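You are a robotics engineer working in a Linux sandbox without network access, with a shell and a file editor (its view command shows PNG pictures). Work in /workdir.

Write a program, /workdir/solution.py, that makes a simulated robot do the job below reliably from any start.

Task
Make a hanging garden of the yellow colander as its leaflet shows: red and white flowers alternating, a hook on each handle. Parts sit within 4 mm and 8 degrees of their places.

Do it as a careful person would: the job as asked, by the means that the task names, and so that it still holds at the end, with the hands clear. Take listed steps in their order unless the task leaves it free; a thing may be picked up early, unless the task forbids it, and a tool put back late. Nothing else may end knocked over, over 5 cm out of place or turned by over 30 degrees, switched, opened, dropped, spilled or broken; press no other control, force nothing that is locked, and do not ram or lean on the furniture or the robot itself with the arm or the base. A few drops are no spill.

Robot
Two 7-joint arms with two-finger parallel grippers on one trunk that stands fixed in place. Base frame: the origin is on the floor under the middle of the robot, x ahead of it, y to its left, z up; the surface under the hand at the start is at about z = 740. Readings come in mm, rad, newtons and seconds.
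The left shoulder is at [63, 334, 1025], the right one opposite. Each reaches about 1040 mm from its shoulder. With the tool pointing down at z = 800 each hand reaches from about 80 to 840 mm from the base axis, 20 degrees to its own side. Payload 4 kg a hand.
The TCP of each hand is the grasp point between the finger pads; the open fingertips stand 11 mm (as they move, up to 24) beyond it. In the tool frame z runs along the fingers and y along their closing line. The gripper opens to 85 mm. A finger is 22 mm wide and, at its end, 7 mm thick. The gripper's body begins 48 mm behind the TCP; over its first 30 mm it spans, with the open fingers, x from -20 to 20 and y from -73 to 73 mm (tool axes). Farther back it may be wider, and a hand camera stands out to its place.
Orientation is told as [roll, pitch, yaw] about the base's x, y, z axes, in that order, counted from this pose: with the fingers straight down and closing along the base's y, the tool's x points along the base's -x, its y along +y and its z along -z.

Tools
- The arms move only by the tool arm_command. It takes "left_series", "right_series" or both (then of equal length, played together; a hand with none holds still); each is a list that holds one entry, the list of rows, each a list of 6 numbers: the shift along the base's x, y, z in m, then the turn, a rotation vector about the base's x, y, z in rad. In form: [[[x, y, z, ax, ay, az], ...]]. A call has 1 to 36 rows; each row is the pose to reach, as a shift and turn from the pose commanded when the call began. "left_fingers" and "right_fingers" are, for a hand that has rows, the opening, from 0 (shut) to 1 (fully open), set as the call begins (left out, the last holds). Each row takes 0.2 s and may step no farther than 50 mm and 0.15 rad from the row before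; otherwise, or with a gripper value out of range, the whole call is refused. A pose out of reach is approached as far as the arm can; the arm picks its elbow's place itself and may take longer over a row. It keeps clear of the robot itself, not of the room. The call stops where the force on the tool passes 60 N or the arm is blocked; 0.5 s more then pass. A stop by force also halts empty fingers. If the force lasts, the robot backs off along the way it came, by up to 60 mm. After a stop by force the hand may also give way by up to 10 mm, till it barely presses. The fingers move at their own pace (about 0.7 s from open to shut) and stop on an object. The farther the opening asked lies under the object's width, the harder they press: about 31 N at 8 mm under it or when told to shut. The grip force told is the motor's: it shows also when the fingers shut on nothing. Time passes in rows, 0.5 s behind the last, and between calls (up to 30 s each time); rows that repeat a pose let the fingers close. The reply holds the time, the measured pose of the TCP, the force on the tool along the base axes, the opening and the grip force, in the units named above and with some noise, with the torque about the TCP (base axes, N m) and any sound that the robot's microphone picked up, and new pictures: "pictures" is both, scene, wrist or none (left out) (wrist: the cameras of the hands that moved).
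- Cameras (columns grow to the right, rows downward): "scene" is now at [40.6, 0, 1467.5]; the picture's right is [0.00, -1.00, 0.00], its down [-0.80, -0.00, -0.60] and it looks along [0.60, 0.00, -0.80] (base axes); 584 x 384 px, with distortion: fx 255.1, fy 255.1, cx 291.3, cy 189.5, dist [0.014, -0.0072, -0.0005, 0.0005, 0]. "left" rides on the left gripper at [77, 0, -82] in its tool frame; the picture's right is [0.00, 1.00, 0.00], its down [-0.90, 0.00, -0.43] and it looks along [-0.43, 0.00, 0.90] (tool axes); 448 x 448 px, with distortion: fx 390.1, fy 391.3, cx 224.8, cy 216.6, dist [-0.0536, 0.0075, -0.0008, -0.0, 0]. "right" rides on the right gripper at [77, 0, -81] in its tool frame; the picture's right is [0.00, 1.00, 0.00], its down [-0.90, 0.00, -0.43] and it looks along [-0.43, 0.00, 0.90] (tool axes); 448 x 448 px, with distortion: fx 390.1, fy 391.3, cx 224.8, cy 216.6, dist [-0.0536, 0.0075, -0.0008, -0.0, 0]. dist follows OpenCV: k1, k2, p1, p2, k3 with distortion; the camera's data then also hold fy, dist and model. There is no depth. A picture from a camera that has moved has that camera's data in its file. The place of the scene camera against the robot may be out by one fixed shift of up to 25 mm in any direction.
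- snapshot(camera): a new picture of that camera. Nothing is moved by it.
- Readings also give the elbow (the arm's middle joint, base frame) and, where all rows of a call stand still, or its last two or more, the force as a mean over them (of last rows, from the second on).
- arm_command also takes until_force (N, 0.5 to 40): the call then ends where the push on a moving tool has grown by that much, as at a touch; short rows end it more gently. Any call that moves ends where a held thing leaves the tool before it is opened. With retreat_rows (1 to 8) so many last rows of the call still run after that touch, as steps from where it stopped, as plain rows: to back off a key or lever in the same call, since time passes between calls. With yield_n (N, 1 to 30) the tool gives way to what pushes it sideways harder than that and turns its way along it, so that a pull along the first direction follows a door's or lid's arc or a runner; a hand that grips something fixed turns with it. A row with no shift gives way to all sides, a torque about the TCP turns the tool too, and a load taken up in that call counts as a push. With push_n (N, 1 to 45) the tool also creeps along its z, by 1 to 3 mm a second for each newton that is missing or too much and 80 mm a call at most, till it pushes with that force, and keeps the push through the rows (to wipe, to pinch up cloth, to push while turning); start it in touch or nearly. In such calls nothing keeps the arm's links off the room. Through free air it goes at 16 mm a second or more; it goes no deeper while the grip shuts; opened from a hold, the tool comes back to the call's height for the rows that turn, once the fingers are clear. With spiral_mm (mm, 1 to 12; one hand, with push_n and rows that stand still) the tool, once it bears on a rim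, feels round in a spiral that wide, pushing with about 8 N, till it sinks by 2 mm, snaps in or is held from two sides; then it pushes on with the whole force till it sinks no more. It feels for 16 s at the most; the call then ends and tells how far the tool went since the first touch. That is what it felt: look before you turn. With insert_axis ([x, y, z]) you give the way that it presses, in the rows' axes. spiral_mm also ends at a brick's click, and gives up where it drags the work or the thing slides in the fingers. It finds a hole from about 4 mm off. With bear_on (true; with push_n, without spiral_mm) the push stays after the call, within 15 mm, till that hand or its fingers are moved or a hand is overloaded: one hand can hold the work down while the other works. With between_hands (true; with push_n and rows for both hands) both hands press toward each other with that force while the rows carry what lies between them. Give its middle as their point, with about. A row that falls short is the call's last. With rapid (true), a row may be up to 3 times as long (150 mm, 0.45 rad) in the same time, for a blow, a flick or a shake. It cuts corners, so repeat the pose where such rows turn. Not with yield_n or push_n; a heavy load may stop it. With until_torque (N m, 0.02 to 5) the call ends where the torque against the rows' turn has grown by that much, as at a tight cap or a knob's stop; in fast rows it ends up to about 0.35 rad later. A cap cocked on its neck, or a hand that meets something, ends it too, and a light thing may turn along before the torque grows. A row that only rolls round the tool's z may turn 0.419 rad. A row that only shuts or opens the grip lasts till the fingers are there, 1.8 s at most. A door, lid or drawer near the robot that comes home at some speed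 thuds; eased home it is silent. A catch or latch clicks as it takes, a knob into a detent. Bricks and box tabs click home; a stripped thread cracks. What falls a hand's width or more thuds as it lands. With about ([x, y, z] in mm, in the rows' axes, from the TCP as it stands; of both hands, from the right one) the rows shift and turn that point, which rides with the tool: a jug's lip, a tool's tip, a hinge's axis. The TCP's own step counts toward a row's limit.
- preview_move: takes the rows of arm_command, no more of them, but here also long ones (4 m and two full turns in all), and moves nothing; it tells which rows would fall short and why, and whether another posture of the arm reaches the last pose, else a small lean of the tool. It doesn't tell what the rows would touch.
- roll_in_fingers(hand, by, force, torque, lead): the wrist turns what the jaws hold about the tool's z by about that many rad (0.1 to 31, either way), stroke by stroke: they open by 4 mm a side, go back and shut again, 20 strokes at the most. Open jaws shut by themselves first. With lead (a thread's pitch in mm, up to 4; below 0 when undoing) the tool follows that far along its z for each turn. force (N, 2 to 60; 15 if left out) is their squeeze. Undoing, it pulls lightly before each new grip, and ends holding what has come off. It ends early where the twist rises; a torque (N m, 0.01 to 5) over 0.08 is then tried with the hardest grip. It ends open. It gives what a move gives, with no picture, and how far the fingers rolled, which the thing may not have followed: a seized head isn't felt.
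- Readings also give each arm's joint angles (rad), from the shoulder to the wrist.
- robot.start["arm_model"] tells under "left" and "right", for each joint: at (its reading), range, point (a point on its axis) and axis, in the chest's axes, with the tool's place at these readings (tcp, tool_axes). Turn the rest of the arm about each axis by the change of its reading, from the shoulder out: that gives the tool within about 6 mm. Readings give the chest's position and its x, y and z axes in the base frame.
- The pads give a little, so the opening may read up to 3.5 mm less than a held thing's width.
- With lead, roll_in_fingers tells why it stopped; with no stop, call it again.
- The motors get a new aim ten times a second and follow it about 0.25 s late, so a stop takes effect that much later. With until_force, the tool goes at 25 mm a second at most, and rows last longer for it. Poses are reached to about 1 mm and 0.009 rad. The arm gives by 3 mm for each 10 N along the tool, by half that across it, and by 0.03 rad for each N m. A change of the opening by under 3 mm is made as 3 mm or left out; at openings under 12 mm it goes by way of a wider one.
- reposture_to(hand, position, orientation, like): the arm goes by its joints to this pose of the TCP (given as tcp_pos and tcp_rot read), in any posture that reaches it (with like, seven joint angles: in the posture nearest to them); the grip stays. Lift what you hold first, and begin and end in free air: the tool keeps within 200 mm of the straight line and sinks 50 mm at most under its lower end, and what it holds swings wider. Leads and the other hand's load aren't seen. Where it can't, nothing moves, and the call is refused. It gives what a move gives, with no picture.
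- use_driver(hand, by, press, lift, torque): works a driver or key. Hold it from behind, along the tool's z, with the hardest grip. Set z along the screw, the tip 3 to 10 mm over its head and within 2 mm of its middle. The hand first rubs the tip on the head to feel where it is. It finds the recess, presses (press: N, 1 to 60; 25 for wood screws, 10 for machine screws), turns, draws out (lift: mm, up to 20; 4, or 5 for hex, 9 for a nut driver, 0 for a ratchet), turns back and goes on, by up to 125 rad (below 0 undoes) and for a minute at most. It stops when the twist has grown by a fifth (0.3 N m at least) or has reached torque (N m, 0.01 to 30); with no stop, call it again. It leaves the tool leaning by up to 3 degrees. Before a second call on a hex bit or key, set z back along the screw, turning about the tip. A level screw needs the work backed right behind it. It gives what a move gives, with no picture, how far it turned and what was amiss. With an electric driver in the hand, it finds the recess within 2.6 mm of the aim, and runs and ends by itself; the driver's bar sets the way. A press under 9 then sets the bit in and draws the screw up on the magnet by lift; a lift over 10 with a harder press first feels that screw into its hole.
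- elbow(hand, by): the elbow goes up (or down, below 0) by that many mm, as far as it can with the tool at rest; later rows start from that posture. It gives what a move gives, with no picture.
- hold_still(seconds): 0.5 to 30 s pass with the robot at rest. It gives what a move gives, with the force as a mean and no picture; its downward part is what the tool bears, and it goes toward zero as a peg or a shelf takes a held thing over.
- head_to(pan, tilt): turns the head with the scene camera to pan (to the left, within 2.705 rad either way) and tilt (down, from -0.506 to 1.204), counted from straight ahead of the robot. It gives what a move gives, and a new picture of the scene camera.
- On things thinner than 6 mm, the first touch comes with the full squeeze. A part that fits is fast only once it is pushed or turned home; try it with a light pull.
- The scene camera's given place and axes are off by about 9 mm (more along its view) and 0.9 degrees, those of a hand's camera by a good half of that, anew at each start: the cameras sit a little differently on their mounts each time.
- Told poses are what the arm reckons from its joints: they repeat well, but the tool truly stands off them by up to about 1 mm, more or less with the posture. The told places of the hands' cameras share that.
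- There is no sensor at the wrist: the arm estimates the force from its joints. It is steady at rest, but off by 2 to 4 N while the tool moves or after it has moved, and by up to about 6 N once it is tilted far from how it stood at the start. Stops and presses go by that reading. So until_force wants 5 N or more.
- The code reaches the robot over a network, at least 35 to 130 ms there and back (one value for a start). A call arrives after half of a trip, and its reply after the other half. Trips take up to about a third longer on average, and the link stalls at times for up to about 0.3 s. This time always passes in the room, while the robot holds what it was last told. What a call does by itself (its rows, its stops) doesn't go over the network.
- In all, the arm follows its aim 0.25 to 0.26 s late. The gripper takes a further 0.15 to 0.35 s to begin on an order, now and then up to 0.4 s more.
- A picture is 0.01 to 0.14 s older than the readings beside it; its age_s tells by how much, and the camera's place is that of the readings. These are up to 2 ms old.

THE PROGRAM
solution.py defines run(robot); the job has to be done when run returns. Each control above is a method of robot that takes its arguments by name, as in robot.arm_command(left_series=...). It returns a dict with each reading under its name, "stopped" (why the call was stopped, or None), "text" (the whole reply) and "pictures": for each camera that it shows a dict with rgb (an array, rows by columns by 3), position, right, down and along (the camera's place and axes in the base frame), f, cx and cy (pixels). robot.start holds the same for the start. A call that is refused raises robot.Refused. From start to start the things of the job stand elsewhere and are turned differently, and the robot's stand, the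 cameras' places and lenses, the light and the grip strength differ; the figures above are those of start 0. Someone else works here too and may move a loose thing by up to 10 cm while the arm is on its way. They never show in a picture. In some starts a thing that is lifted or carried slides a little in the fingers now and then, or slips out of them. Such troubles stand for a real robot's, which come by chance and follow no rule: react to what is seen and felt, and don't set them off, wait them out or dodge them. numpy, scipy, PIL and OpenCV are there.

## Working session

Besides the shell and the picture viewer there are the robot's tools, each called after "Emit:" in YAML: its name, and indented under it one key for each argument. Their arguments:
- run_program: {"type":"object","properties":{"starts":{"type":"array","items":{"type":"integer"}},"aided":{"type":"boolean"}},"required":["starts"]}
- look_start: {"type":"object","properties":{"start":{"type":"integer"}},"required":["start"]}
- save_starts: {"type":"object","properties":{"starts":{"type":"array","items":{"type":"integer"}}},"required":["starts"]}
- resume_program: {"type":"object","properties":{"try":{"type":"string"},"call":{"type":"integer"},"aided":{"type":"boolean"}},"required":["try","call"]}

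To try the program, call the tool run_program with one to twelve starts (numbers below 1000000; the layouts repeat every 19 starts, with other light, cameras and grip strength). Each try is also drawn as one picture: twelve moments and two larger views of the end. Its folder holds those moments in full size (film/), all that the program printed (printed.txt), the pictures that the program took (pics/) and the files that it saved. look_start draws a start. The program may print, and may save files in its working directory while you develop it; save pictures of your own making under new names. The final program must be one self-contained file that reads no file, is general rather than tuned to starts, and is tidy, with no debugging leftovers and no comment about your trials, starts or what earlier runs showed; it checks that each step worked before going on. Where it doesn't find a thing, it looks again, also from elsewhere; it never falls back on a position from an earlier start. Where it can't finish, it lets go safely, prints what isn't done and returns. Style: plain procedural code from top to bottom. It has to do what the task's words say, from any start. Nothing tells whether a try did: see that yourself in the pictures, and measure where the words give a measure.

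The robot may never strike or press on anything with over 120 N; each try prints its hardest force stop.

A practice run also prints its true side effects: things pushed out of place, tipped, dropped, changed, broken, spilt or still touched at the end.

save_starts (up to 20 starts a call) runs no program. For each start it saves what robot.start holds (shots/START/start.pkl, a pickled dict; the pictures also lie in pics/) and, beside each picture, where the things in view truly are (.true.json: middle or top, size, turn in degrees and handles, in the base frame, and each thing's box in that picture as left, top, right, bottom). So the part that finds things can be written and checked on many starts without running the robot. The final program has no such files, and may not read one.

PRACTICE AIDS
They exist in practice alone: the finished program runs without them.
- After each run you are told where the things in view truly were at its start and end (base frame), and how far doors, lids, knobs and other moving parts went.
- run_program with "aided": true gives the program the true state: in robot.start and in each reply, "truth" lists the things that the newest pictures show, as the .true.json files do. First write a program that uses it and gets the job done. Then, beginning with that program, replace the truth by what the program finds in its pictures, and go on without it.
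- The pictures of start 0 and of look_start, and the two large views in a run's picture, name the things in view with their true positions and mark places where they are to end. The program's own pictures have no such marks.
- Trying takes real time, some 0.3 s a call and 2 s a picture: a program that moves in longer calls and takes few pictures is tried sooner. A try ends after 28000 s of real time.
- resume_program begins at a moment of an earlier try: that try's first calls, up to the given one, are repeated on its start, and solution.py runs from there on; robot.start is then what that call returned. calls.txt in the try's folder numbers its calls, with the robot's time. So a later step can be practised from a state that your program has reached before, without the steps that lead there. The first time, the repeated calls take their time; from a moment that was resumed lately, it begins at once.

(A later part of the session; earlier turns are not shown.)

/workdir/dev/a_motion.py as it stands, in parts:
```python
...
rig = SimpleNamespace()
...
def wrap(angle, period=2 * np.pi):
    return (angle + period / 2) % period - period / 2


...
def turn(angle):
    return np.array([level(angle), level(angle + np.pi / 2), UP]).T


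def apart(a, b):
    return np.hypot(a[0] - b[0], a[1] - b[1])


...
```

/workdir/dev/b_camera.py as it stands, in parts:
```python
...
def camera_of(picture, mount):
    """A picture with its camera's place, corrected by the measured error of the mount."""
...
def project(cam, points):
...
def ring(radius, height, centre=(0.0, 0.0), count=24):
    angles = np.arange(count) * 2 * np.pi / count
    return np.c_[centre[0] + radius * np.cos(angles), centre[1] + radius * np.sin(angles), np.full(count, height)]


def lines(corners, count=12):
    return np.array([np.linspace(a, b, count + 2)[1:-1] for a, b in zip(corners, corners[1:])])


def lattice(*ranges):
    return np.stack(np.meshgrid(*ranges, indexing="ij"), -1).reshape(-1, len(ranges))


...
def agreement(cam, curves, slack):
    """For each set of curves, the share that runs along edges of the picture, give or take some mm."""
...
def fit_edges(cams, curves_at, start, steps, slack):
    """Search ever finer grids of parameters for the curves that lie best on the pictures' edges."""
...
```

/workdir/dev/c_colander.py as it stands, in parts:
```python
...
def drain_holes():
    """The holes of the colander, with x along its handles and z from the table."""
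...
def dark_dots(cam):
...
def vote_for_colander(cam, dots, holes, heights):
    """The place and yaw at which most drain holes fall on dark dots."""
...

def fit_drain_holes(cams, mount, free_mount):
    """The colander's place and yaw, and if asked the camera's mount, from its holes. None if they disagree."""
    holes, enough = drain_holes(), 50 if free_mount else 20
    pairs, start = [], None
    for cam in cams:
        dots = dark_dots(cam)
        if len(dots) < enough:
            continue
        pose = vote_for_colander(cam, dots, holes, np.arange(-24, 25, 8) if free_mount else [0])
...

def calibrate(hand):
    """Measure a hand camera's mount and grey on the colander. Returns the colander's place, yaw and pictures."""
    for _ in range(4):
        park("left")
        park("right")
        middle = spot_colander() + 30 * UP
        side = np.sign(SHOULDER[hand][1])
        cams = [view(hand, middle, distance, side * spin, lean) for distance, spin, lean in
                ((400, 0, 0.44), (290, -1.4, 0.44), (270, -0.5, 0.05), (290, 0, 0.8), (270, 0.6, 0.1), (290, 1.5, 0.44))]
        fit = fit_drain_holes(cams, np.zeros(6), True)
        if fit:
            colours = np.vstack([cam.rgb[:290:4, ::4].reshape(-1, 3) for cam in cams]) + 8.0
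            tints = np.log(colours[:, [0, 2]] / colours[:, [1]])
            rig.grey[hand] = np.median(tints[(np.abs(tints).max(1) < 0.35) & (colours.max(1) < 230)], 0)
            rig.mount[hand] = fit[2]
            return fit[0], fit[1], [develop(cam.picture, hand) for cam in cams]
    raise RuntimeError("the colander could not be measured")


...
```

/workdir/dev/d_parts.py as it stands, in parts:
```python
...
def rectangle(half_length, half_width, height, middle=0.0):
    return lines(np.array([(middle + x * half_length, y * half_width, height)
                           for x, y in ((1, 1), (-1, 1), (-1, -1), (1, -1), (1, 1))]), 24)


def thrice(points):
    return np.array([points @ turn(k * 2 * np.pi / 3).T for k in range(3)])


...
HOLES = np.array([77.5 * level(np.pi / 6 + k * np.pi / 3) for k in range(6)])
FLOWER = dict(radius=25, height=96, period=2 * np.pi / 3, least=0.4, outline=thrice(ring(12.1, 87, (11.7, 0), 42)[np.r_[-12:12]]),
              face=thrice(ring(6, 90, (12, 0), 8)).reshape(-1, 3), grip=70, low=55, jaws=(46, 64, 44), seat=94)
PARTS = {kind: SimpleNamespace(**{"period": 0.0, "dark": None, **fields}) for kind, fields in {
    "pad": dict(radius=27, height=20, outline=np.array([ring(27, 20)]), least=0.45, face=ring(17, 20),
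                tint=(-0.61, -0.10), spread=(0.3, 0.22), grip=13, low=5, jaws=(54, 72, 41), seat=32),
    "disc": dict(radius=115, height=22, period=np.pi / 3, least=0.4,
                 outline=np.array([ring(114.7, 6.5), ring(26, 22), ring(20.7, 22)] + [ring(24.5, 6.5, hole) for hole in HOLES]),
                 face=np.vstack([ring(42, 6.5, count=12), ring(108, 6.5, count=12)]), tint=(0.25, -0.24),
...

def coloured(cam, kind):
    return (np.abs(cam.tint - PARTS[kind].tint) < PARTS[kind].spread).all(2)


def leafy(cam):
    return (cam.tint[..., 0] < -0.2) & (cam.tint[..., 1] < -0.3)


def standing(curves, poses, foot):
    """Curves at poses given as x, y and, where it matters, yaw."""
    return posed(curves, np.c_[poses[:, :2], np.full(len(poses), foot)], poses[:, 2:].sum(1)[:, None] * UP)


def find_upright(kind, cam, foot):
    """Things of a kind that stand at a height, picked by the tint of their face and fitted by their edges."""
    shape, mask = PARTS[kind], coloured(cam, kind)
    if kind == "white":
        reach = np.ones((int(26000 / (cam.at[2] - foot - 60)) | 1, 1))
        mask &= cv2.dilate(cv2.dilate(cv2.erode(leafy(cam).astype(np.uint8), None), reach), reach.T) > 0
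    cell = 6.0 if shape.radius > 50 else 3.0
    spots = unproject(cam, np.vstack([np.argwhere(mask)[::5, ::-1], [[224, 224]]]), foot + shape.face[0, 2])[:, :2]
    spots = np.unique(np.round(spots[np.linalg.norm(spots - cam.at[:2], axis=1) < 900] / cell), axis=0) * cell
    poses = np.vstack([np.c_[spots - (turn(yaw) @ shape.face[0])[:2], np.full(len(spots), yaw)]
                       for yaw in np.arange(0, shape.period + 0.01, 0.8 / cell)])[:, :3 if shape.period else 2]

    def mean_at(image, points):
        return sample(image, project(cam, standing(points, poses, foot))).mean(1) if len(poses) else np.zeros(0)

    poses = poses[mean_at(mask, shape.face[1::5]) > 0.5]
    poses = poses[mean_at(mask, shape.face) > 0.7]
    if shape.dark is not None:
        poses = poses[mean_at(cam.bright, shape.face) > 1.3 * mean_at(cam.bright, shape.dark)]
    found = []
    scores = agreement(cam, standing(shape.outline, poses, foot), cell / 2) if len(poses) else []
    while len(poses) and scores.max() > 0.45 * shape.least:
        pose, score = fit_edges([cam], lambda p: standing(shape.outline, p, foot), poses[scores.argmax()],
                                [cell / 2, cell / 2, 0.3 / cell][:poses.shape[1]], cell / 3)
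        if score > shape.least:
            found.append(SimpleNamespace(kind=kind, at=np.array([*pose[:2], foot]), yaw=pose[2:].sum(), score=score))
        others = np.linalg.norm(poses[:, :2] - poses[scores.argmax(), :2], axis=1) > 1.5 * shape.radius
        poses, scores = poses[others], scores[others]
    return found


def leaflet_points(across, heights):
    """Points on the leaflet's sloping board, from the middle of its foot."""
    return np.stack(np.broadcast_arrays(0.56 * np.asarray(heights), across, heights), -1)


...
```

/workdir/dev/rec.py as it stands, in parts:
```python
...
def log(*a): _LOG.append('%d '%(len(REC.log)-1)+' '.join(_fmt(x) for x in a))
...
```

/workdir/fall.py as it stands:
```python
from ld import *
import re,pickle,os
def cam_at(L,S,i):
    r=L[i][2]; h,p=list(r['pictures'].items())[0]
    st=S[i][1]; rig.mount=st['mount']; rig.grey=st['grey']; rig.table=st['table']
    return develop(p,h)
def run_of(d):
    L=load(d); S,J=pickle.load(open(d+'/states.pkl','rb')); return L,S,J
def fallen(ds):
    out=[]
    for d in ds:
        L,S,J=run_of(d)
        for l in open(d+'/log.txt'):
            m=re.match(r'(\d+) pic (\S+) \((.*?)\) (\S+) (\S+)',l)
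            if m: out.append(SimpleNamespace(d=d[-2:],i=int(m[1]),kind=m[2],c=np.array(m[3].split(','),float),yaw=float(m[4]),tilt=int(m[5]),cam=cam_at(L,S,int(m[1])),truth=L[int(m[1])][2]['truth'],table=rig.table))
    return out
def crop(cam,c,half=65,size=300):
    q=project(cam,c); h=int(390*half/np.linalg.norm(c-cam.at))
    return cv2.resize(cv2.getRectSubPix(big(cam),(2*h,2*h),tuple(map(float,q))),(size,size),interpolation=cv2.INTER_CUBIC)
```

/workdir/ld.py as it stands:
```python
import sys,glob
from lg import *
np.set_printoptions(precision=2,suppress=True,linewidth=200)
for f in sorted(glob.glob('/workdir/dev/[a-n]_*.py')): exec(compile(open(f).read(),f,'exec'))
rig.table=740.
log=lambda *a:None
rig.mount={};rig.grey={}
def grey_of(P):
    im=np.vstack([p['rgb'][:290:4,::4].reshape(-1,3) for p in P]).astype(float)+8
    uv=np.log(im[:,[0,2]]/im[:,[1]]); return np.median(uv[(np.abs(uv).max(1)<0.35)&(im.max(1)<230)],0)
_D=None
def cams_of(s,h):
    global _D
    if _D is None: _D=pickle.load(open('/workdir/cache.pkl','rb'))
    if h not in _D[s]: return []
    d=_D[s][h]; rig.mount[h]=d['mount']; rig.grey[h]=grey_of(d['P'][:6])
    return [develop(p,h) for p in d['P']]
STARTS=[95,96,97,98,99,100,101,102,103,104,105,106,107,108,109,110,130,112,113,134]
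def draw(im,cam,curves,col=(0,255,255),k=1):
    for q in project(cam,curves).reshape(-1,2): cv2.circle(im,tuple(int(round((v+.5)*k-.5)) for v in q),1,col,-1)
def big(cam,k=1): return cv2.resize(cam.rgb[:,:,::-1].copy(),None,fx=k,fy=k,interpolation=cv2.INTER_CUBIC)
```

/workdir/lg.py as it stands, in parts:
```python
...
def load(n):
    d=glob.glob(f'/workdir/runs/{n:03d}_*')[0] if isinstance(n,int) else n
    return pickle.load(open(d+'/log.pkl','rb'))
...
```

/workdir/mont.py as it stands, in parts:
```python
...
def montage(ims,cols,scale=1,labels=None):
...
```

View /tmp/m.png

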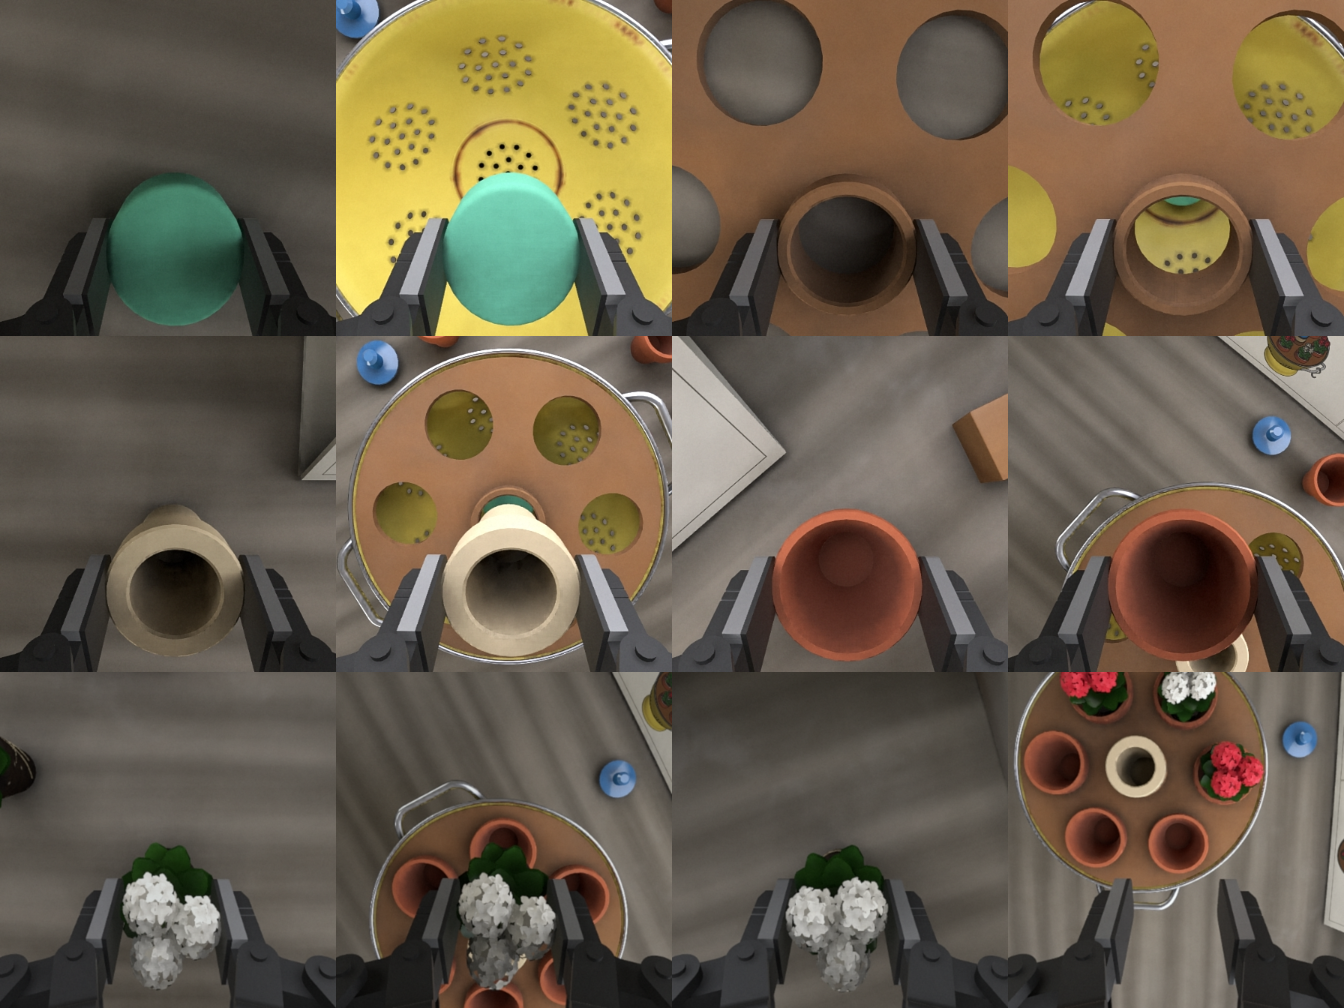

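```bash
cd /workdir; python - <<'E'
from fall import *
F=pickle.load(open('fallen.pkl','rb'))
print(len(F), vars(F[0]).keys())
from collections import Counter
print(Counter((f.kind,f.tilt) for f in F))
ims=[];lab=[]
for k,f in enumerate(F):
    if f.tilt>20 and (f.kind in('red','white','stopper') or k%3==0): ims.append(crop(f.cam,f.c,70,200)); lab.append('%d %s %d'%(k,f.kind,np.linalg.norm(f.cam.at-f.c)))
print(len(ims))
cv2.imwrite('/tmp/m.png',montage(ims[:35],7,1,lab[:35]))
E
```

```text
118 dict_keys(['d', 'i', 'kind', 'c', 'yaw', 'tilt', 'cam', 'truth', 'table'])
Counter({('pot', 76): 25, ('white', 79): 18, ('red', 79): 15, ('cup', 85): 12, ('hook', 53): 12, ('stopper', 0): 9, ('pad', 0): 9, ('hook', 5): 6, ('pot', 75): 3, ('stopper', 130): 3, ('pot', 180): 3, ('red', 0): 3})
55
```

View /tmp/m.png

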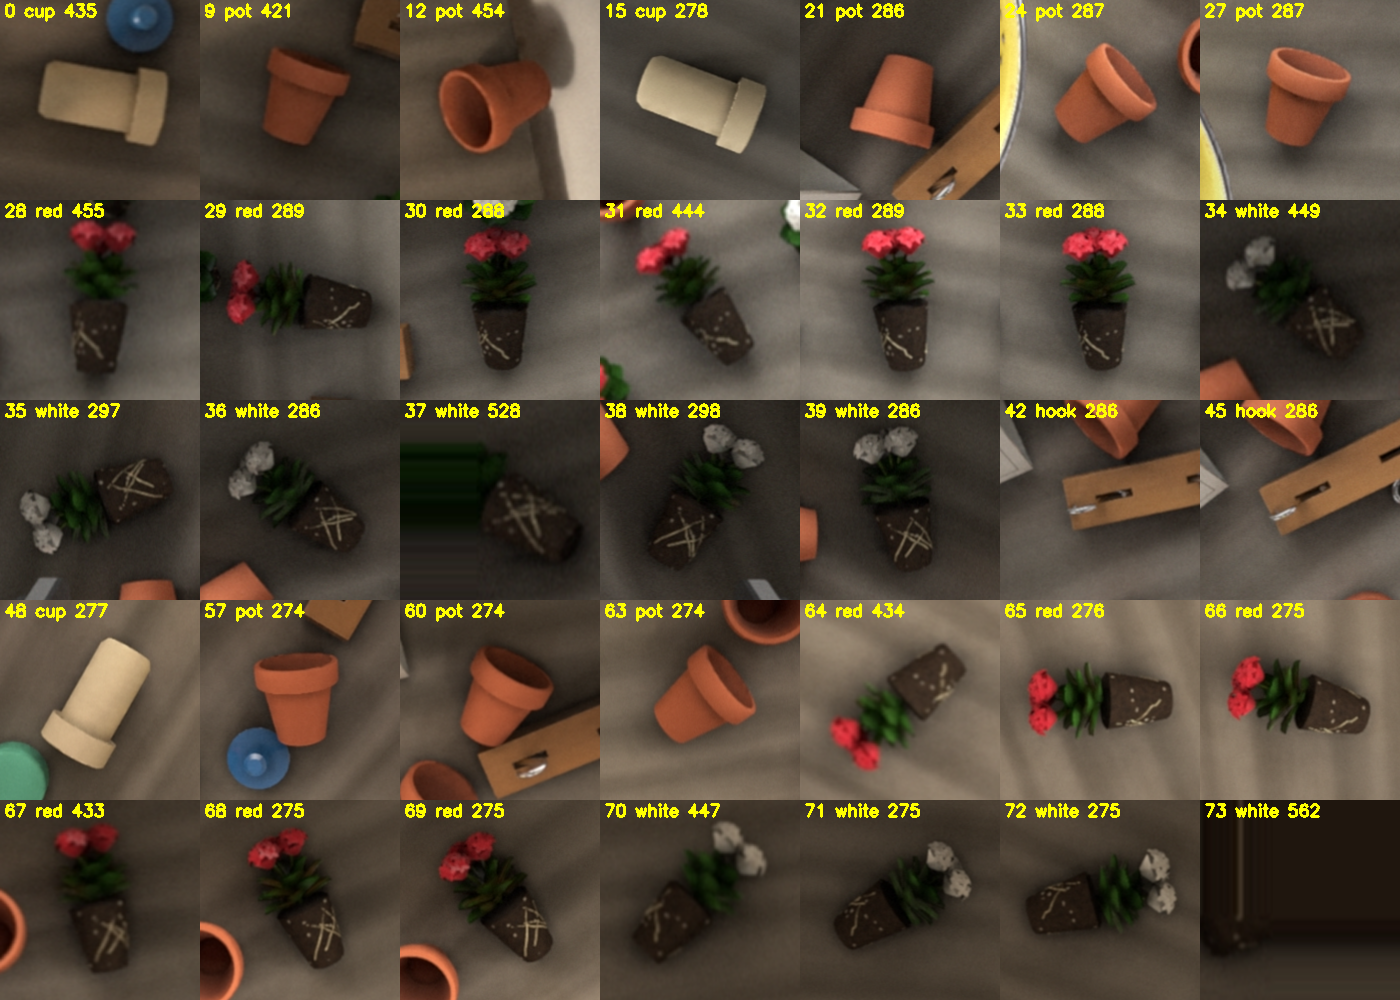

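```bash
cd /workdir; python - <<'E'
s=open('dev/d_parts.py').read()
old=s[s.index("PARTS = {kind"):s.index("def coloured")]
new='''PARTS = {kind: SimpleNamespace(**{"period": 0.0, "dark": None, "fallen": None, **fields}) for kind, fields in {
    "pad": dict(radius=27, height=20, outline=np.array([ring(27, 20)]), least=0.45, face=ring(17, 20),
                tint=(-0.61, -0.10), spread=(0.3, 0.22), grip=13, low=5, jaws=(54, 72, 41), seat=32),
    "disc": dict(radius=115, height=22, period=np.pi / 3, least=0.4,
                 outline=np.array([ring(114.7, 6.5), ring(26, 22), ring(20.7, 22)] + [ring(24.5, 6.5, hole) for hole in HOLES]),
                 face=np.vstack([ring(42, 6.5, count=12), ring(108, 6.5, count=12)]), tint=(0.25, -0.24),
                 spread=(0.13, 0.13), grip=18, low=9, jaws=(52, 72, 44), seat=124),
    "cup": dict(radius=25, height=80, outline=np.array([ring(25, 80), ring(15.8, 80)]), least=0.52, face=ring(20.3, 80),
                dark=ring(9, 80, count=8), tint=(0.03, -0.08), spread=(0.1, 0.14), grip=73, low=63, jaws=(50, 68, 41), seat=84),
    "pot": dict(radius=28, height=54, outline=np.array([ring(28.2, 54), ring(23.7, 54)]), least=0.45, face=ring(25, 54),
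                tint=(0.5, -0.18), spread=(0.17, 0.14), grip=51, low=41, jaws=(55, 72, 46), seat=90),
    "red": dict(FLOWER, tint=(1.15, 0.26), spread=(0.45, 0.3)),
    "white": dict(FLOWER, tint=(-0.03, 0.04), spread=(0.14, 0.16), dark=thrice(ring(2, 74, (-20, 0), 3)).reshape(-1, 3)),
    "stopper": dict(radius=24, height=33, outline=np.array([ring(23.3, 11), ring(7.8, 33)]), least=0.38, face=ring(15, 11),
                    tint=(-0.47, 0.42), spread=(0.3, 0.22), grip=25, low=14, jaws=(16, 40, 8), seat=155),
    "block": dict(radius=67, height=57, period=np.pi, least=0.38, face=lattice(np.linspace(-55, 55, 8), [-11, 11], [24]),
                  outline=np.vstack([rectangle(65, 18, 24), rectangle(13, 2.7, 24, 32.5)[::2], rectangle(13, 2.7, 24, -32.5)[::2]]),
                  tint=(0.3, -0.3), spread=(0.19, 0.25)),
}.items()}


def flanks(*corners):
    """Both flanks of a round part between pairs of (radius, height) corners."""
    return np.array([lines(np.array([(0, side * r, z) for r, z in pair]), 24)[0] for pair in corners for side in (1, -1)])


def arch(radius, height):
    return ring(radius, height, count=48)[None, 12:36]


def add_fallen(name, kind, tilt, held, profile, outline, face, dark=None, least=0.45):
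    """Enter a way in which a part comes to rest after a fall: tilted toward x, with its height "held" over the origin."""
    axes = Rotation.from_rotvec([0, tilt, 0]).as_matrix()
    body = np.vstack([ring(r, z, count=16) for r, z in np.vstack(lines(np.array(profile, float), 3).tolist() + [profile])])
    foot = -np.array([held * np.sin(tilt), 0, (body @ axes.T)[:, 2].min()])
    body, outline, face, dark = (None if points is None else points @ axes.T + foot for points in (body, outline, face, dark))
    grip = foot[2] + held * np.cos(tilt)
    PARTS[name] = SimpleNamespace(**dict(
        vars(PARTS[kind]), fallen=SimpleNamespace(kind=kind, tilt=tilt, foot=foot, axes=axes, body=body), period=2 * np.pi,
        height=body[:, 2].max(), outline=outline, face=face, dark=dark, least=least, grip=grip, low=max(grip - 13, 3)))


add_fallen("lying cup", "cup", 1.48, 70, [(19.5, 0), (19.5, 62), (25, 63), (25, 80)],
           np.vstack([flanks([(19.5, 2), (19.5, 60)], [(25, 63), (25, 80)]), arch(19, 0), arch(25, 80)]),
           lattice([-12], [-9, 0, 9], np.linspace(8, 72, 6)), lattice([0], [-30, 30], [10, 30, 50]), 0.5)
add_fallen("lying pot", "pot", 1.32, 44, [(17, 0), (23.5, 40), (28, 40), (28, 54)],
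           np.vstack([flanks([(17, 0), (23.5, 38)], [(28, 41), (28, 54)]), arch(17, 0), arch(28, 54)]),
           lattice([-10], [-10, 0, 10], np.linspace(8, 48, 6)), None, 0.5)
add_fallen("upturned pot", "pot", np.pi, 47, [(17, 0), (23.5, 40), (28, 40), (28, 54)],
           np.array([ring(17, 0), ring(28, 40)]), np.vstack([ring(11, 0, count=12), ring(23, 40, count=12)]), None, 0.5)
add_fallen("lying stopper", "stopper", 2.27, 10, [(15, 0), (23.3, 9), (23.3, 11), (8, 12), (8, 33)],
           np.array([ring(23.3, 9), ring(15, 0)]), ring(10, 0), None, 0.4)
BLOOMS = [ring(9.5, 0, (87, side * 11), 36)[:, [2, 1, 0]] - (7, 0, 0) for side in (1, -1)]
for colour in ("red", "white"):
    add_fallen("lying " + colour, colour, 1.38, 62, [(13, 0), (19.5, 46), (23.5, 52), (23.5, 70), (20, 96)],
               np.vstack([flanks([(13, 2), (19.5, 44)]), arch(13, 0), [BLOOMS[0][np.r_[-5:19]], BLOOMS[1][np.r_[-18:6]]]]),
               lattice([-8], [-14, -11, -8, 8, 11, 14], [84, 87, 90]), lattice([-12], [-9, 0, 9], [55, 65]), 0.25)


'''
s=s.replace(old,new)
s=s.replace('''    if kind == "white":
        reach''','''    if kind.endswith("white"):
        reach''')
s=s.replace('''def find_upright(kind, cam, foot):
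    """Things of a kind that stand at a height''','''def find_things(kind, cam, foot):
    """Things of a kind that rest at a height''')
open('dev/d_parts.py','w').write(s)
E
sed -i 's/find_upright/find_things/g' dev/*.py
cat > tf.py <<'E'
from fall import *
import time
F=pickle.load(open('fallen.pkl','rb'))
ims=[];lab=[]
for k,f in enumerate(F):
    rig.table=f.table
    q=project(f.cam,f.c)
    if f.tilt<20 or f.kind=='hook' or q.min()<30 or q.max()>420: continue
    if len(sys.argv)>1 and f.kind not in sys.argv[1:]: continue
    name='upturned pot' if f.tilt==180 else 'lying '+f.kind
    t0=time.time(); R=find_things(name,f.cam,f.table); t0=time.time()-t0
    sh=PARTS[name]; C=lambda r:r.at+turn(r.yaw)@(sh.fallen.foot+sh.fallen.axes[:,2]*PARTS[f.kind].height/2)
    good=[r for r in R if apart(C(r),f.c)<20]; bad=[r for r in R if not any(r is g for g in good)]
    U=[u for u in find_things(f.kind,f.cam,f.table) if apart(u.at,f.c)<50]
    print(k,name,'%.1fs'%t0,[(((C(r)-f.c)@turn(r.yaw)).round(0).tolist(),round(float(r.score),2)) for r in good],'other',[round(float(r.score),2) for r in bad],'up',[round(float(u.score),2) for u in U])
    im=big(f.cam)
    for r in R: 
        for p in project(f.cam,standing(sh.outline,np.array([(*r.at[:2],r.yaw)]),f.table)).reshape(-1,2)[::2]:
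            if 0<=p.min() and p.max()<447: im[int(round(p[1])),int(round(p[0]))]=(0,255,255)
    h=int(390*70/np.linalg.norm(f.c-f.cam.at)); ims.append(cv2.resize(cv2.getRectSubPix(im,(2*h,2*h),tuple(map(float,q))),(170,170))); lab.append(k)
cv2.imwrite('/tmp/m.png',montage(ims,8,1,lab))
E
python tf.py
```

```text
0 lying cup 2.5s [([0.0, 1.0, 0.0], 0.61)] other [] up []
1 lying cup 0.9s [([0.0, 1.0, 0.0], 0.74)] other [] up []
2 lying cup 1.1s [] other [] up []
9 lying pot 0.2s [([1.0, 1.0, 0.0], 0.65)] other [] up []
10 lying pot 0.2s [([0.0, 1.0, 0.0], 0.57)] other [] up []
11 lying pot 0.2s [([-0.0, 1.0, 0.0], 0.66)] other [] up []
12 lying pot 0.1s [([-0.0, -1.0, 0.0], 0.62)] other [] up []
13 lying cup 3.7s [([-1.0, -0.0, 0.0], 0.65)] other [] up []
14 lying cup 1.6s [([-0.0, -0.0, 0.0], 0.76)] other [] up []
15 lying cup 1.4s [([-0.0, -0.0, 0.0], 0.56)] other [] up []
19 lying pot 0.1s [([0.0, 1.0, -0.0], 0.6)] other [] up []
20 lying pot 0.1s [] other [] up []
21 lying pot 0.1s [([0.0, 0.0, -0.0], 0.54)] other [] up []
22 lying pot 0.1s [([-0.0, 1.0, -0.0], 0.68)] other [] up []
23 lying pot 0.1s [([-0.0, 0.0, -0.0], 0.68)] other [] up []
24 lying pot 0.1s [([-1.0, -0.0, -0.0], 0.7)] other [] up []
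25 lying pot 0.2s [([-1.0, 1.0, -0.0], 0.68)] other [] up []
26 lying pot 0.1s [([-0.0, 0.0, -0.0], 0.73)] other [] up []
27 lying pot 0.1s [([-0.0, 0.0, -0.0], 0.65)] other [] up []
28 lying red 0.2s [([1.0, 0.0, -1.0], 0.56)] other [0.31] up []
29 lying red 0.1s [([-0.0, 1.0, -1.0], 0.5)] other [0.29] up []
30 lying red 0.1s [([0.0, 0.0, -1.0], 0.53)] other [] up []
31 lying red 0.1s [([1.0, 1.0, 0.0], 0.62)] other [] up []
32 lying red 0.1s [([1.0, 0.0, 0.0], 0.54)] other [] up []
33 lying red 0.1s [([0.0, 1.0, 0.0], 0.54)] other [0.29] up []
34 lying white 0.9s [([-0.0, 2.0, -1.0], 0.36)] other [] up []
35 lying white 0.5s [([0.0, 1.0, -1.0], 0.38)] other [] up []
36 lying white 0.6s [([-0.0, 2.0, -1.0], 0.35)] other [0.26] up []
38 lying white 0.6s [([0.0, 0.0, -1.0], 0.4)] other [] up []
39 lying white 0.8s [([-0.0, 1.0, -1.0], 0.4)] other [0.28, 0.29] up []
46 lying cup 2.9s [([-0.0, 0.0, 0.0], 0.65)] other [] up []
47 lying cup 1.2s [([0.0, 0.0, 0.0], 0.65)] other [] up []
48 lying cup 1.5s [([0.0, 0.0, 0.0], 0.8)] other [] up []
55 lying pot 0.3s [([0.0, 1.0, 0.0], 0.61)] other [] up []
56 lying pot 0.2s [([-0.0, 1.0, 0.0], 0.61)] other [] up []
57 lying pot 0.2s [([-1.0, 1.0, 0.0], 0.6)] other [] up []
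58 lying pot 0.3s [([-1.0, -1.0, -1.0], 0.66)] other [0.68] up []
59 lying pot 0.2s [([-2.0, -0.0, -1.0], 0.51)] other [] up []
60 lying pot 0.3s [] other [] up []
61 lying pot 0.3s [([-1.0, 1.0, 0.0], 0.58)] other [] up []
62 lying pot 0.3s [([-1.0, 0.0, 0.0], 0.56)] other [] up []
63 lying pot 0.2s [([-1.0, -1.0, 0.0], 0.61)] other [] up []
64 lying red 0.0s [([1.0, 3.0, -0.0], 0.59)] other [] up []
65 lying red 0.0s [([-0.0, 1.0, -0.0], 0.49)] other [] up []
66 lying red 0.0s [([0.0, -0.0, -0.0], 0.48)] other [] up []
67 lying red 0.1s [([1.0, 2.0, -0.0], 0.5)] other [] up []
68 lying red 0.0s [([-0.0, -0.0, -0.0], 0.5)] other [] up []
69 lying red 0.1s [([-0.0, -0.0, -0.0], 0.46)] other [] up []
70 lying white 0.6s [([-1.0, 4.0, -0.0], 0.53)] other [] up []
71 lying white 0.2s [([0.0, 0.0, -0.0], 0.5)] other [] up []
72 lying white 0.3s [([-0.0, 2.0, -0.0], 0.47)] other [] up []
74 lying white 0.3s [([-0.0, 0.0, -0.0], 0.48)] other [] up []
75 lying white 0.2s [([-1.0, 1.0, -0.0], 0.44)] other [] up []
82 lying cup 3.3s [([-0.0, -1.0, 1.0], 0.76)] other [] up []
83 lying cup 1.5s [([-0.0, -0.0, 1.0], 0.71)] other [] up []
84 lying cup 1.8s [([0.0, 0.0, 1.0], 0.55)] other [] up []
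85 lying stopper 0.0s [] other [] up []
86 lying stopper 0.1s [([1.0, -0.0, 1.0], 0.53)] other [] up []
87 lying stopper 0.1s [([1.0, 0.0, 1.0], 0.51)] other [] up []
91 lying pot 0.2s [] other [] up []
92 lying pot 0.1s [([-1.0, -0.0, 1.0], 0.6)] other [] up []
93 lying pot 0.1s [([-0.0, -0.0, 1.0], 0.63)] other [] up []
94 lying pot 0.4s [([-1.0, 1.0, 1.0], 0.56)] other [] up []
95 lying pot 0.1s [([-1.0, 1.0, 1.0], 0.7)] other [] up []
96 lying pot 0.1s [([-1.0, 1.0, 1.0], 0.66)] other [] up []
97 upturned pot 0.2s [([-1.0, -1.0, -0.0], 0.66)] other [] up []
98 upturned pot 0.1s [([-1.0, 1.0, -0.0], 0.64)] other [] up []
99 upturned pot 0.1s [([1.0, -0.0, -0.0], 0.57)] other [] up []
100 lying red 0.1s [([-1.0, 1.0, -0.0], 0.53)] other [] up [0.79]
101 lying red 0.1s [([-1.0, 0.0, -0.0], 0.51)] other [] up [0.71]
102 lying red 0.1s [([-1.0, -0.0, -0.0], 0.47)] other [] up [0.61]
106 lying white 0.9s [([2.0, 0.0, -0.0], 0.55)] other [0.25, 0.26] up []
107 lying white 0.8s [([1.0, 0.0, -0.0], 0.45)] other [] up []
108 lying white 0.9s [([2.0, 1.0, -0.0], 0.43)] other [0.25] up []
110 lying white 0.8s [([1.0, 1.0, -0.0], 0.42)] other [0.27, 0.26] up []
111 lying white 1.0s [([1.0, 1.0, -0.0], 0.43)] other [0.28] up []
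```

```bash
cd /workdir; python - <<'E'
s=open('dev/d_parts.py').read()
old=s[s.index("    found = []\n"):s.index("def leaflet_points")]
new='''    found = []
    scores = agreement(cam, standing(shape.outline, poses, foot), cell / 2) if len(poses) else []
    while len(poses) and scores.max() > 0.45 * shape.least:
        near = np.linalg.norm(poses[:, :2] - poses[scores.argmax(), :2], axis=1) < 1.5 * shape.radius
        starts = poses[near][np.argsort(-scores[near])[:12 if shape.fallen else 1:2]]
        pose, score = max((fit_edges([cam], lambda p: standing(shape.outline, p, foot), start,
                                     [cell / 2, cell / 2, 0.3 / cell][:len(start)], cell / 3) for start in starts),
                          key=lambda fit: fit[1])
        if score > shape.least:
            found.append(SimpleNamespace(kind=kind, at=np.array([*pose[:2], foot]), yaw=pose[2:].sum(), score=score))
        poses, scores = poses[~near], scores[~near]
    return found


'''
s=s.replace(old,new).replace("[55, 65]), 0.25)","[55, 65]), 0.32)")
open('dev/d_parts.py','w').write(s)
E
python tf.py | grep -E "s \[\]|other \[0|up \[0"
```

```text
2 lying cup 3.0s [] other [] up []
20 lying pot 0.2s [] other [] up []
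58 lying pot 1.0s [([-1.0, -1.0, -1.0], 0.66)] other [0.68] up []
60 lying pot 0.5s [] other [] up []
85 lying stopper 0.2s [] other [] up []
91 lying pot 1.0s [] other [] up []
100 lying red 0.4s [([-1.0, 0.0, -0.0], 0.53)] other [] up [0.79]
101 lying red 0.6s [([-1.0, 0.0, -0.0], 0.51)] other [] up [0.71]
102 lying red 0.4s [([-1.0, -0.0, -0.0], 0.47)] other [] up [0.61]
```

View /tmp/m.png

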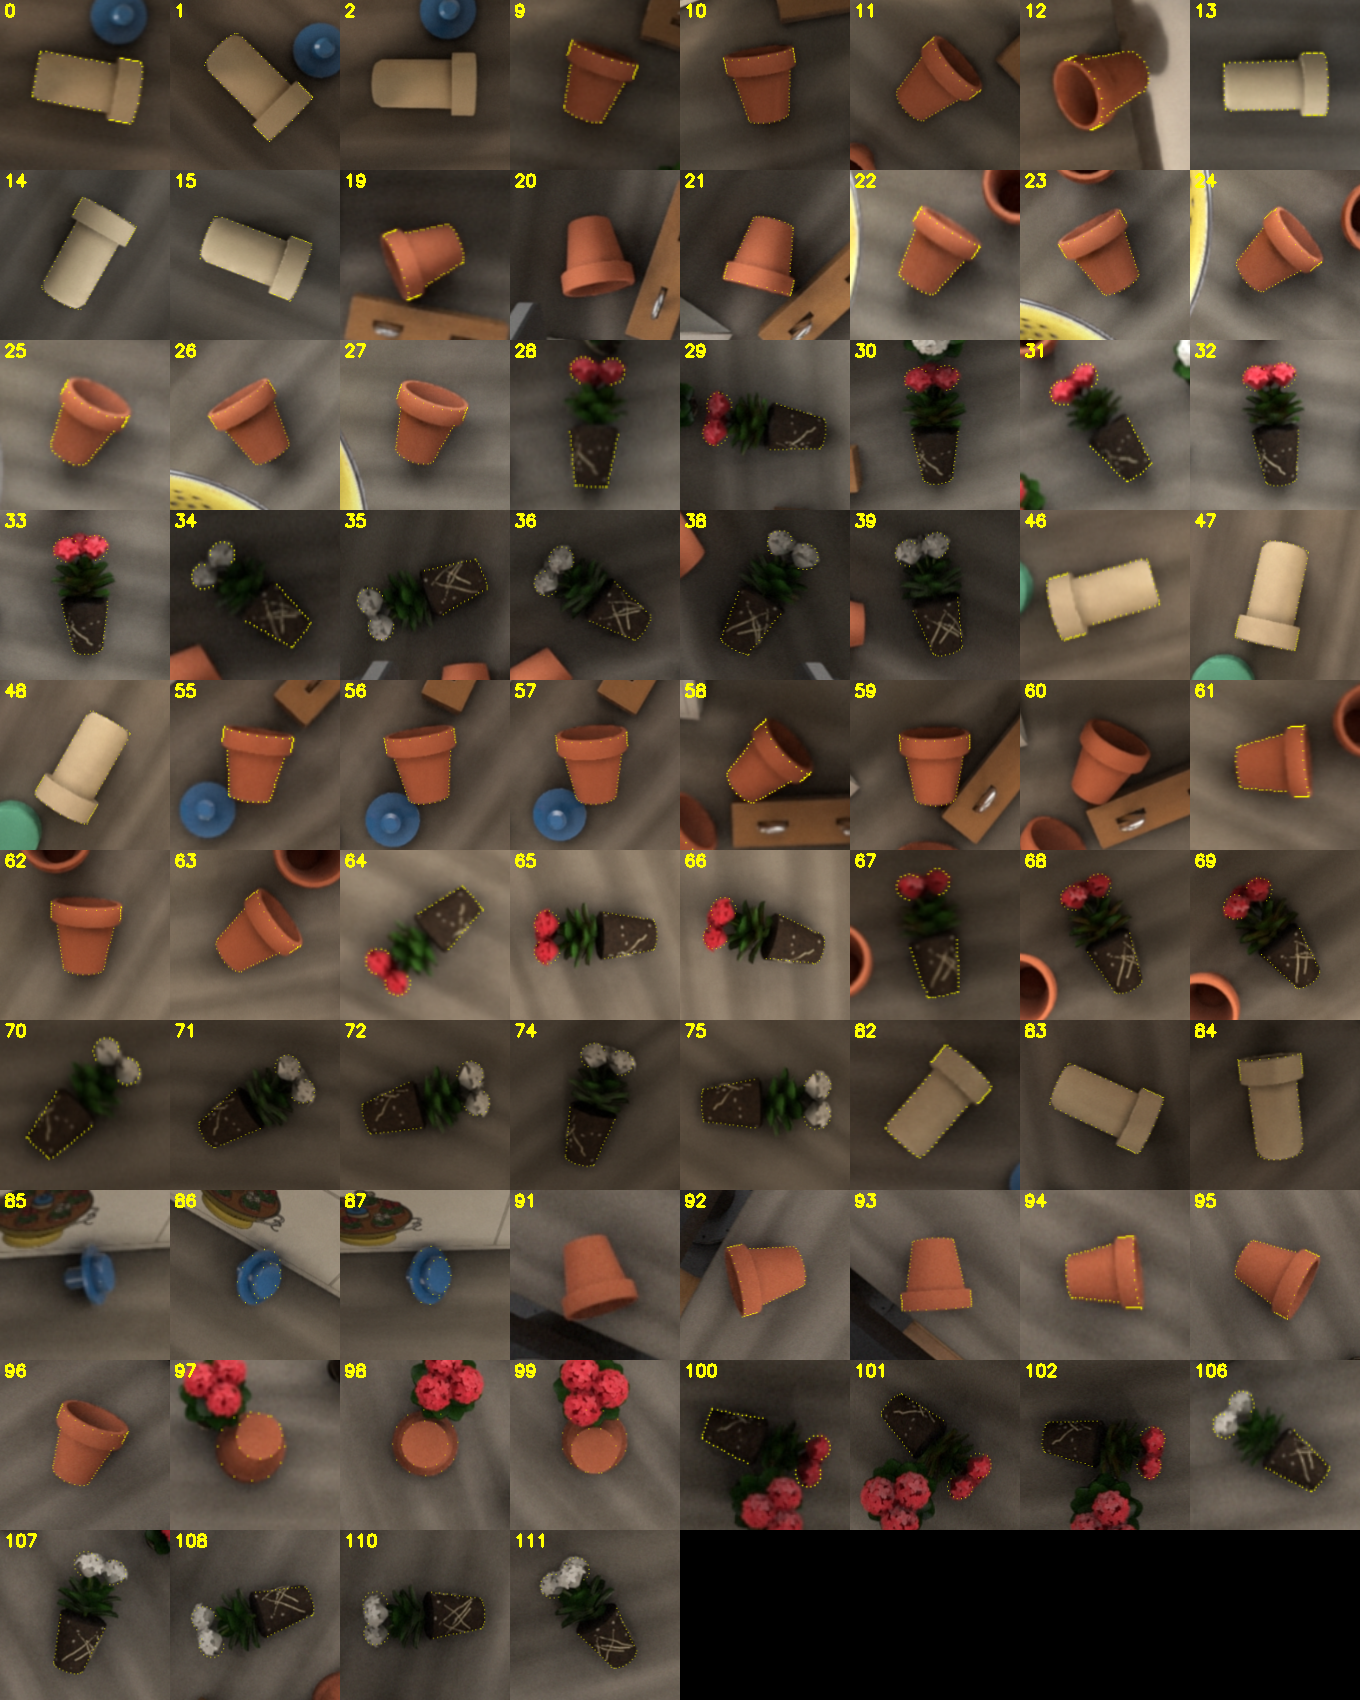

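```bash
cd /workdir; cat > tf2.py <<'E'
from fall import *
F=pickle.load(open('fallen.pkl','rb'))
K=[k for k in PARTS if PARTS[k].fallen]
for k in K: PARTS[k].least*=0.72
if sys.argv[1]=='0':
  for k in (2,20,60,85,91):
    f=F[k]; print(k,[(round(float(r.score),2),round(apart(r.at,f.c))) for r in find_things('lying '+f.kind,f.cam,f.table)])
out={k:[] for k in K}
for s in (1,3,5,6,8,9,10,12)[int(sys.argv[1])::2]:
    L,S,J=run_of('runs/015_start%d'%s)
    I=[i for i in S if 50<i<90][-12:-1]
    for i in I[::2]:
        cam=cam_at(L,S,i); U=[u for k in ('pot','red','white','cup','stopper','block','disc') for u in find_things(k,cam,rig.table)]
        for k in K:
            for r in find_things(k,cam,rig.table):
                d=min([apart(u.at,r.at)-PARTS[u.kind].radius+25 for u in U]+[999])
                out[k].append((round(float(r.score),2),s,i,int(d)))
for k in K: print(k,PARTS[k].least/0.72,sorted(out[k])[::-1][:6],'| far:',[o for o in sorted(out[k])[::-1] if o[3]>40][:4])
E
(python tf2.py 0 > /tmp/a.txt &  python tf2.py 1 > /tmp/b.txt; wait); cat /tmp/a.txt /tmp/b.txt
```

```text
2 [(0.37, 149), (0.48, 30)]
20 [(0.4, 16)]
60 [(0.5, 15), (0.48, 90)]
85 [(0.31, 6)]
91 [(0.39, 357), (0.43, 17)]
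lying cup 0.5 [(0.44, 8, 56, 296), (0.43, 8, 56, 498), (0.43, 1, 56, 360), (0.41, 1, 65, 250), (0.4, 10, 65, 484), (0.4, 10, 56, 999)] | far: [(0.44, 8, 56, 296), (0.43, 8, 56, 498), (0.43, 1, 56, 360), (0.41, 1, 65, 250)]
lying pot 0.5 [(0.42, 10, 73, 6), (0.41, 8, 56, 20), (0.4, 8, 65, 12), (0.39, 8, 73, 7), (0.39, 1, 73, 9), (0.38, 5, 78, 11)] | far: []
upturned pot 0.5 [(0.47, 10, 73, 4), (0.46, 8, 65, 3), (0.45, 8, 73, 8), (0.45, 8, 73, 8), (0.44, 1, 65, 9), (0.43, 1, 73, 9)] | far: []
lying stopper 0.39999999999999997 [(0.4, 5, 78, 6), (0.37, 1, 79, 8), (0.36, 1, 56, 7), (0.35, 8, 79, 6), (0.35, 1, 65, 7), (0.33, 10, 65, 182)] | far: [(0.33, 10, 65, 182), (0.33, 5, 83, 999), (0.32, 8, 56, 381), (0.3, 5, 83, 999)]
lying red 0.32 [(0.28, 10, 73, 9), (0.28, 5, 68, 140), (0.25, 10, 69, 27)] | far: [(0.28, 5, 68, 140)]
lying white 0.32 [(0.32, 1, 73, 10), (0.31, 8, 65, 46), (0.3, 8, 84, 204), (0.3, 8, 84, 204), (0.3, 8, 69, 57), (0.27, 10, 69, 18)] | far: [(0.31, 8, 65, 46), (0.3, 8, 84, 204), (0.3, 8, 84, 204), (0.3, 8, 69, 57)]
lying cup 0.5 [(0.44, 6, 56, 168), (0.44, 3, 56, 95), (0.43, 9, 78, 283), (0.42, 9, 55, 255), (0.39, 6, 65, 241), (0.39, 6, 65, 241)] | far: [(0.44, 6, 56, 168), (0.44, 3, 56, 95), (0.43, 9, 78, 283), (0.42, 9, 55, 255)]
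lying pot 0.5 [(0.44, 6, 56, 4), (0.4, 12, 73, 4), (0.4, 9, 68, 8), (0.37, 3, 73, 6), (0.37, 3, 56, 11)] | far: []
upturned pot 0.5 [(0.55, 12, 73, -1), (0.55, 9, 72, -1), (0.52, 9, 72, 4), (0.47, 3, 69, 3), (0.46, 9, 68, 0), (0.45, 12, 73, 8)] | far: []
lying stopper 0.39999999999999997 [(0.41, 6, 56, 8), (0.39, 12, 65, 5), (0.37, 9, 55, 9), (0.36, 12, 79, 7), (0.36, 6, 65, 8), (0.35, 9, 78, 6)] | far: [(0.32, 12, 56, 356), (0.32, 9, 64, 443)]
lying red 0.32 [(0.25, 12, 56, 27), (0.24, 6, 56, 30), (0.23, 6, 56, 50)] | far: [(0.23, 6, 56, 50)]
lying white 0.32 [(0.32, 9, 68, 9), (0.32, 6, 84, 166), (0.32, 6, 84, 166), (0.31, 12, 56, 281), (0.28, 12, 69, 10), (0.28, 9, 68, 20)] | far: [(0.32, 6, 84, 166), (0.32, 6, 84, 166), (0.31, 12, 56, 281), (0.28, 6, 79, 64)]
```

```bash
cd /workdir; python - <<'E'
s=open('dev/d_parts.py').read()
s=s.replace("[10, 30, 50]), 0.5)","[10, 30, 50]), 0.47)").replace("np.linspace(8, 48, 6)), None, 0.5)","np.linspace(8, 48, 6)), None, 0.42)").replace("ring(10, 0), None, 0.4)","ring(10, 0), None, 0.38)").replace("[55, 65]), 0.32)","[55, 65]), 0.3)")
s=s.replace('''        poses = poses[mean_at(cam.bright, shape.face) > 1.3 * mean_at(cam.bright, shape.dark)]
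''','''        poses = poses[mean_at(cam.bright, shape.face) > 1.3 * mean_at(cam.bright, shape.dark)]
    if kind in ("lying red", "lying white"):
        poses = poses[mean_at(leafy(cam), shape.dark) > 0.3]
''')
open('dev/d_parts.py','w').write(s)
s=open('dev/c_colander.py').read()
old=s[s.index("def fit_drain_holes"):s.index("def calibrate")]
new='''def match_holes(cam, dots, pose):
    """Pair drain holes with dark dots, from a rough pose of the colander on."""
    def pixels_at(p):
        return project(cam, drain_holes() @ Rotation.from_euler("xyz", p[3:]).as_matrix().T + p[:3])

    for limit in (7.0, 4.0, 2.5, 1.5):
        gaps, closest = cKDTree(dots).query(pixels_at(pose))
        good = gaps < limit
        if good.sum() >= 8:
            pose = least_squares(lambda p: (pixels_at(p)[good] - dots[closest[good]]).ravel(), pose,
                                 loss="soft_l1", x_scale="jac").x
    return drain_holes()[good], dots[closest[good]], pose


def fit_drain_holes(cams, mount, known=None):
    """The colander's place and yaw from its holes, or None. With no pose known, the camera's mount is fitted too."""
    free, pairs, start = known is None, [], None
    for cam in cams:
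        dots = dark_dots(cam)
        if len(dots) < (50 if free else 10):
            continue
        pose = vote_for_colander(cam, dots, drain_holes(), np.arange(-24, 25, 8) if free else [0])
        pose[5] = pose[5] if start is None else start[3] + wrap(pose[5] - start[3], np.pi / 3)
        holes, seen, fitted = max((match_holes(cam, dots, rough) for rough in ([pose] if free else [known, pose])),
                                  key=lambda match: len(match[0]))
        if len(holes) >= max(50 if free else 10, 0.4 * len(dots)):
            pairs.append((cam.picture, holes, seen))
            start = (pose if free else fitted)[[0, 1, 2, 5]] if start is None else start
    if len(pairs) < (4 if free else 1):
        return None

    def misses(p):
        return np.concatenate([(project(camera_of(picture, p[4:] if free else mount), points @ turn(p[3]).T + p[:3]) - dots).ravel()
                               for picture, points, dots in pairs] + [[0 if free else 2 * (p[2] - rig.table)]])

    fit = least_squares(misses, np.append(start, mount) if free else start, x_scale="jac")
    return (fit.x[:3], fit.x[3], fit.x[4:]) if fit.fun.std() < 1.5 else None


'''
s=s.replace(old,new).replace("fit_drain_holes(cams, np.zeros(6), True)","fit_drain_holes(cams, np.zeros(6))")
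open('dev/c_colander.py','w').write(s)
E
python tf.py red white | grep -E "s \[\]|other \[0"
python - <<'E'
from fall import *
for d in ['014_start0','014_start2']+['015_start%d'%s for s in (1,3,4,5,6,7,8,9,10,11,12,13)]:
    L,S,J=run_of('runs/'+d); out=[]
    lines_=open('runs/'+d+'/log.txt').read().split('\n'); kind=None
    for l in lines_:
        w=l.split()
        if len(w)>1 and w[1] in PARTS: kind=w[1]
        if len(w)>1 and w[1]=='load' and kind in('disc','pad'):
            i=int(w[0])
            if i not in S: continue
            cam=cam_at(L,S,i); j=S[i][0]
            if apart(cam.at,j['at'])>150: continue
            T=[t for t in L[i][2]['truth'] if 'colander' in t['name']]
            f=fit_drain_holes([cam],rig.mount[cam.hand],np.array([*j['at'],0,0,j['yaw']]))
            out.append('%s%d:%s'%(kind[0],len(dark_dots(cam)),'None' if f is None else '%.1f,%.1f,%.1f'%(*(f[0]-j['at'])[:2],np.degrees(wrap(f[1]-j['yaw'],np.pi/3)))))
    print(d,' '.join(out))
E
```

```text
28 lying red 0.5s [([1.0, 0.0, -1.0], 0.56)] other [0.32] up []
014_start0 p109:-0.0,-0.1,0.0 p45:0.0,-0.0,0.0 d47:0.1,0.1,0.1 d35:0.1,0.1,-0.1
014_start2 p104:-0.1,-0.2,0.0 p24:0.1,0.5,-0.0 d42:0.1,0.3,0.1 d36:None
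015_start1 p106:1.4,0.1,0.0 p66:0.0,-0.1,0.0 d48:-0.2,-0.3,0.0 d42:0.1,-0.2,0.0
015_start3 p113:-0.3,0.0,0.0 p67:-0.0,-0.8,-0.0 d51:-0.2,0.1,0.0 d46:0.2,0.3,-0.0
015_start4 p105:-0.2,0.5,-0.0 p53:None d36:-0.1,-0.3,0.0 d40:0.2,0.5,-0.1
015_start5 p95:0.1,-0.2,-0.1 p62:-0.0,0.2,0.0 d44:-0.1,0.2,-0.0 d43:None
015_start6 p134:-0.4,0.3,-0.0 p71:0.3,-0.0,-0.4 d46:0.2,0.1,0.1 d39:None
015_start7 p101:-0.3,-0.3,0.0 p30:0.4,0.3,-0.1 d35:-0.3,-0.0,0.0 d26:0.3,0.1,-0.2
015_start8 d43:-0.0,-0.2,-0.1 d43:0.2,-1.4,-0.0
015_start9 p103:-0.2,0.1,0.0 p56:0.2,-0.1,-0.0 d31:0.2,0.1,-0.0 d29:None
015_start10 p107:0.1,0.1,-0.1 p45:-0.4,0.4,0.0 d36:-0.0,-0.1,0.0 d54:1.9,0.3,0.7
015_start11 p111:0.4,-0.2,0.0 p54:None d41:None d52:1.2,-0.2,-0.4
015_start12 p109:0.0,-0.1,0.0 p53:-0.0,0.1,0.0 d53:-0.2,-0.0,-0.1 d49:None
015_start13 p112:-0.2,-0.7,-0.0 p52:0.3,0.8,0.0 d33:-0.1,0.0,-0.1 d67:-0.5,-0.8,-0.0
```

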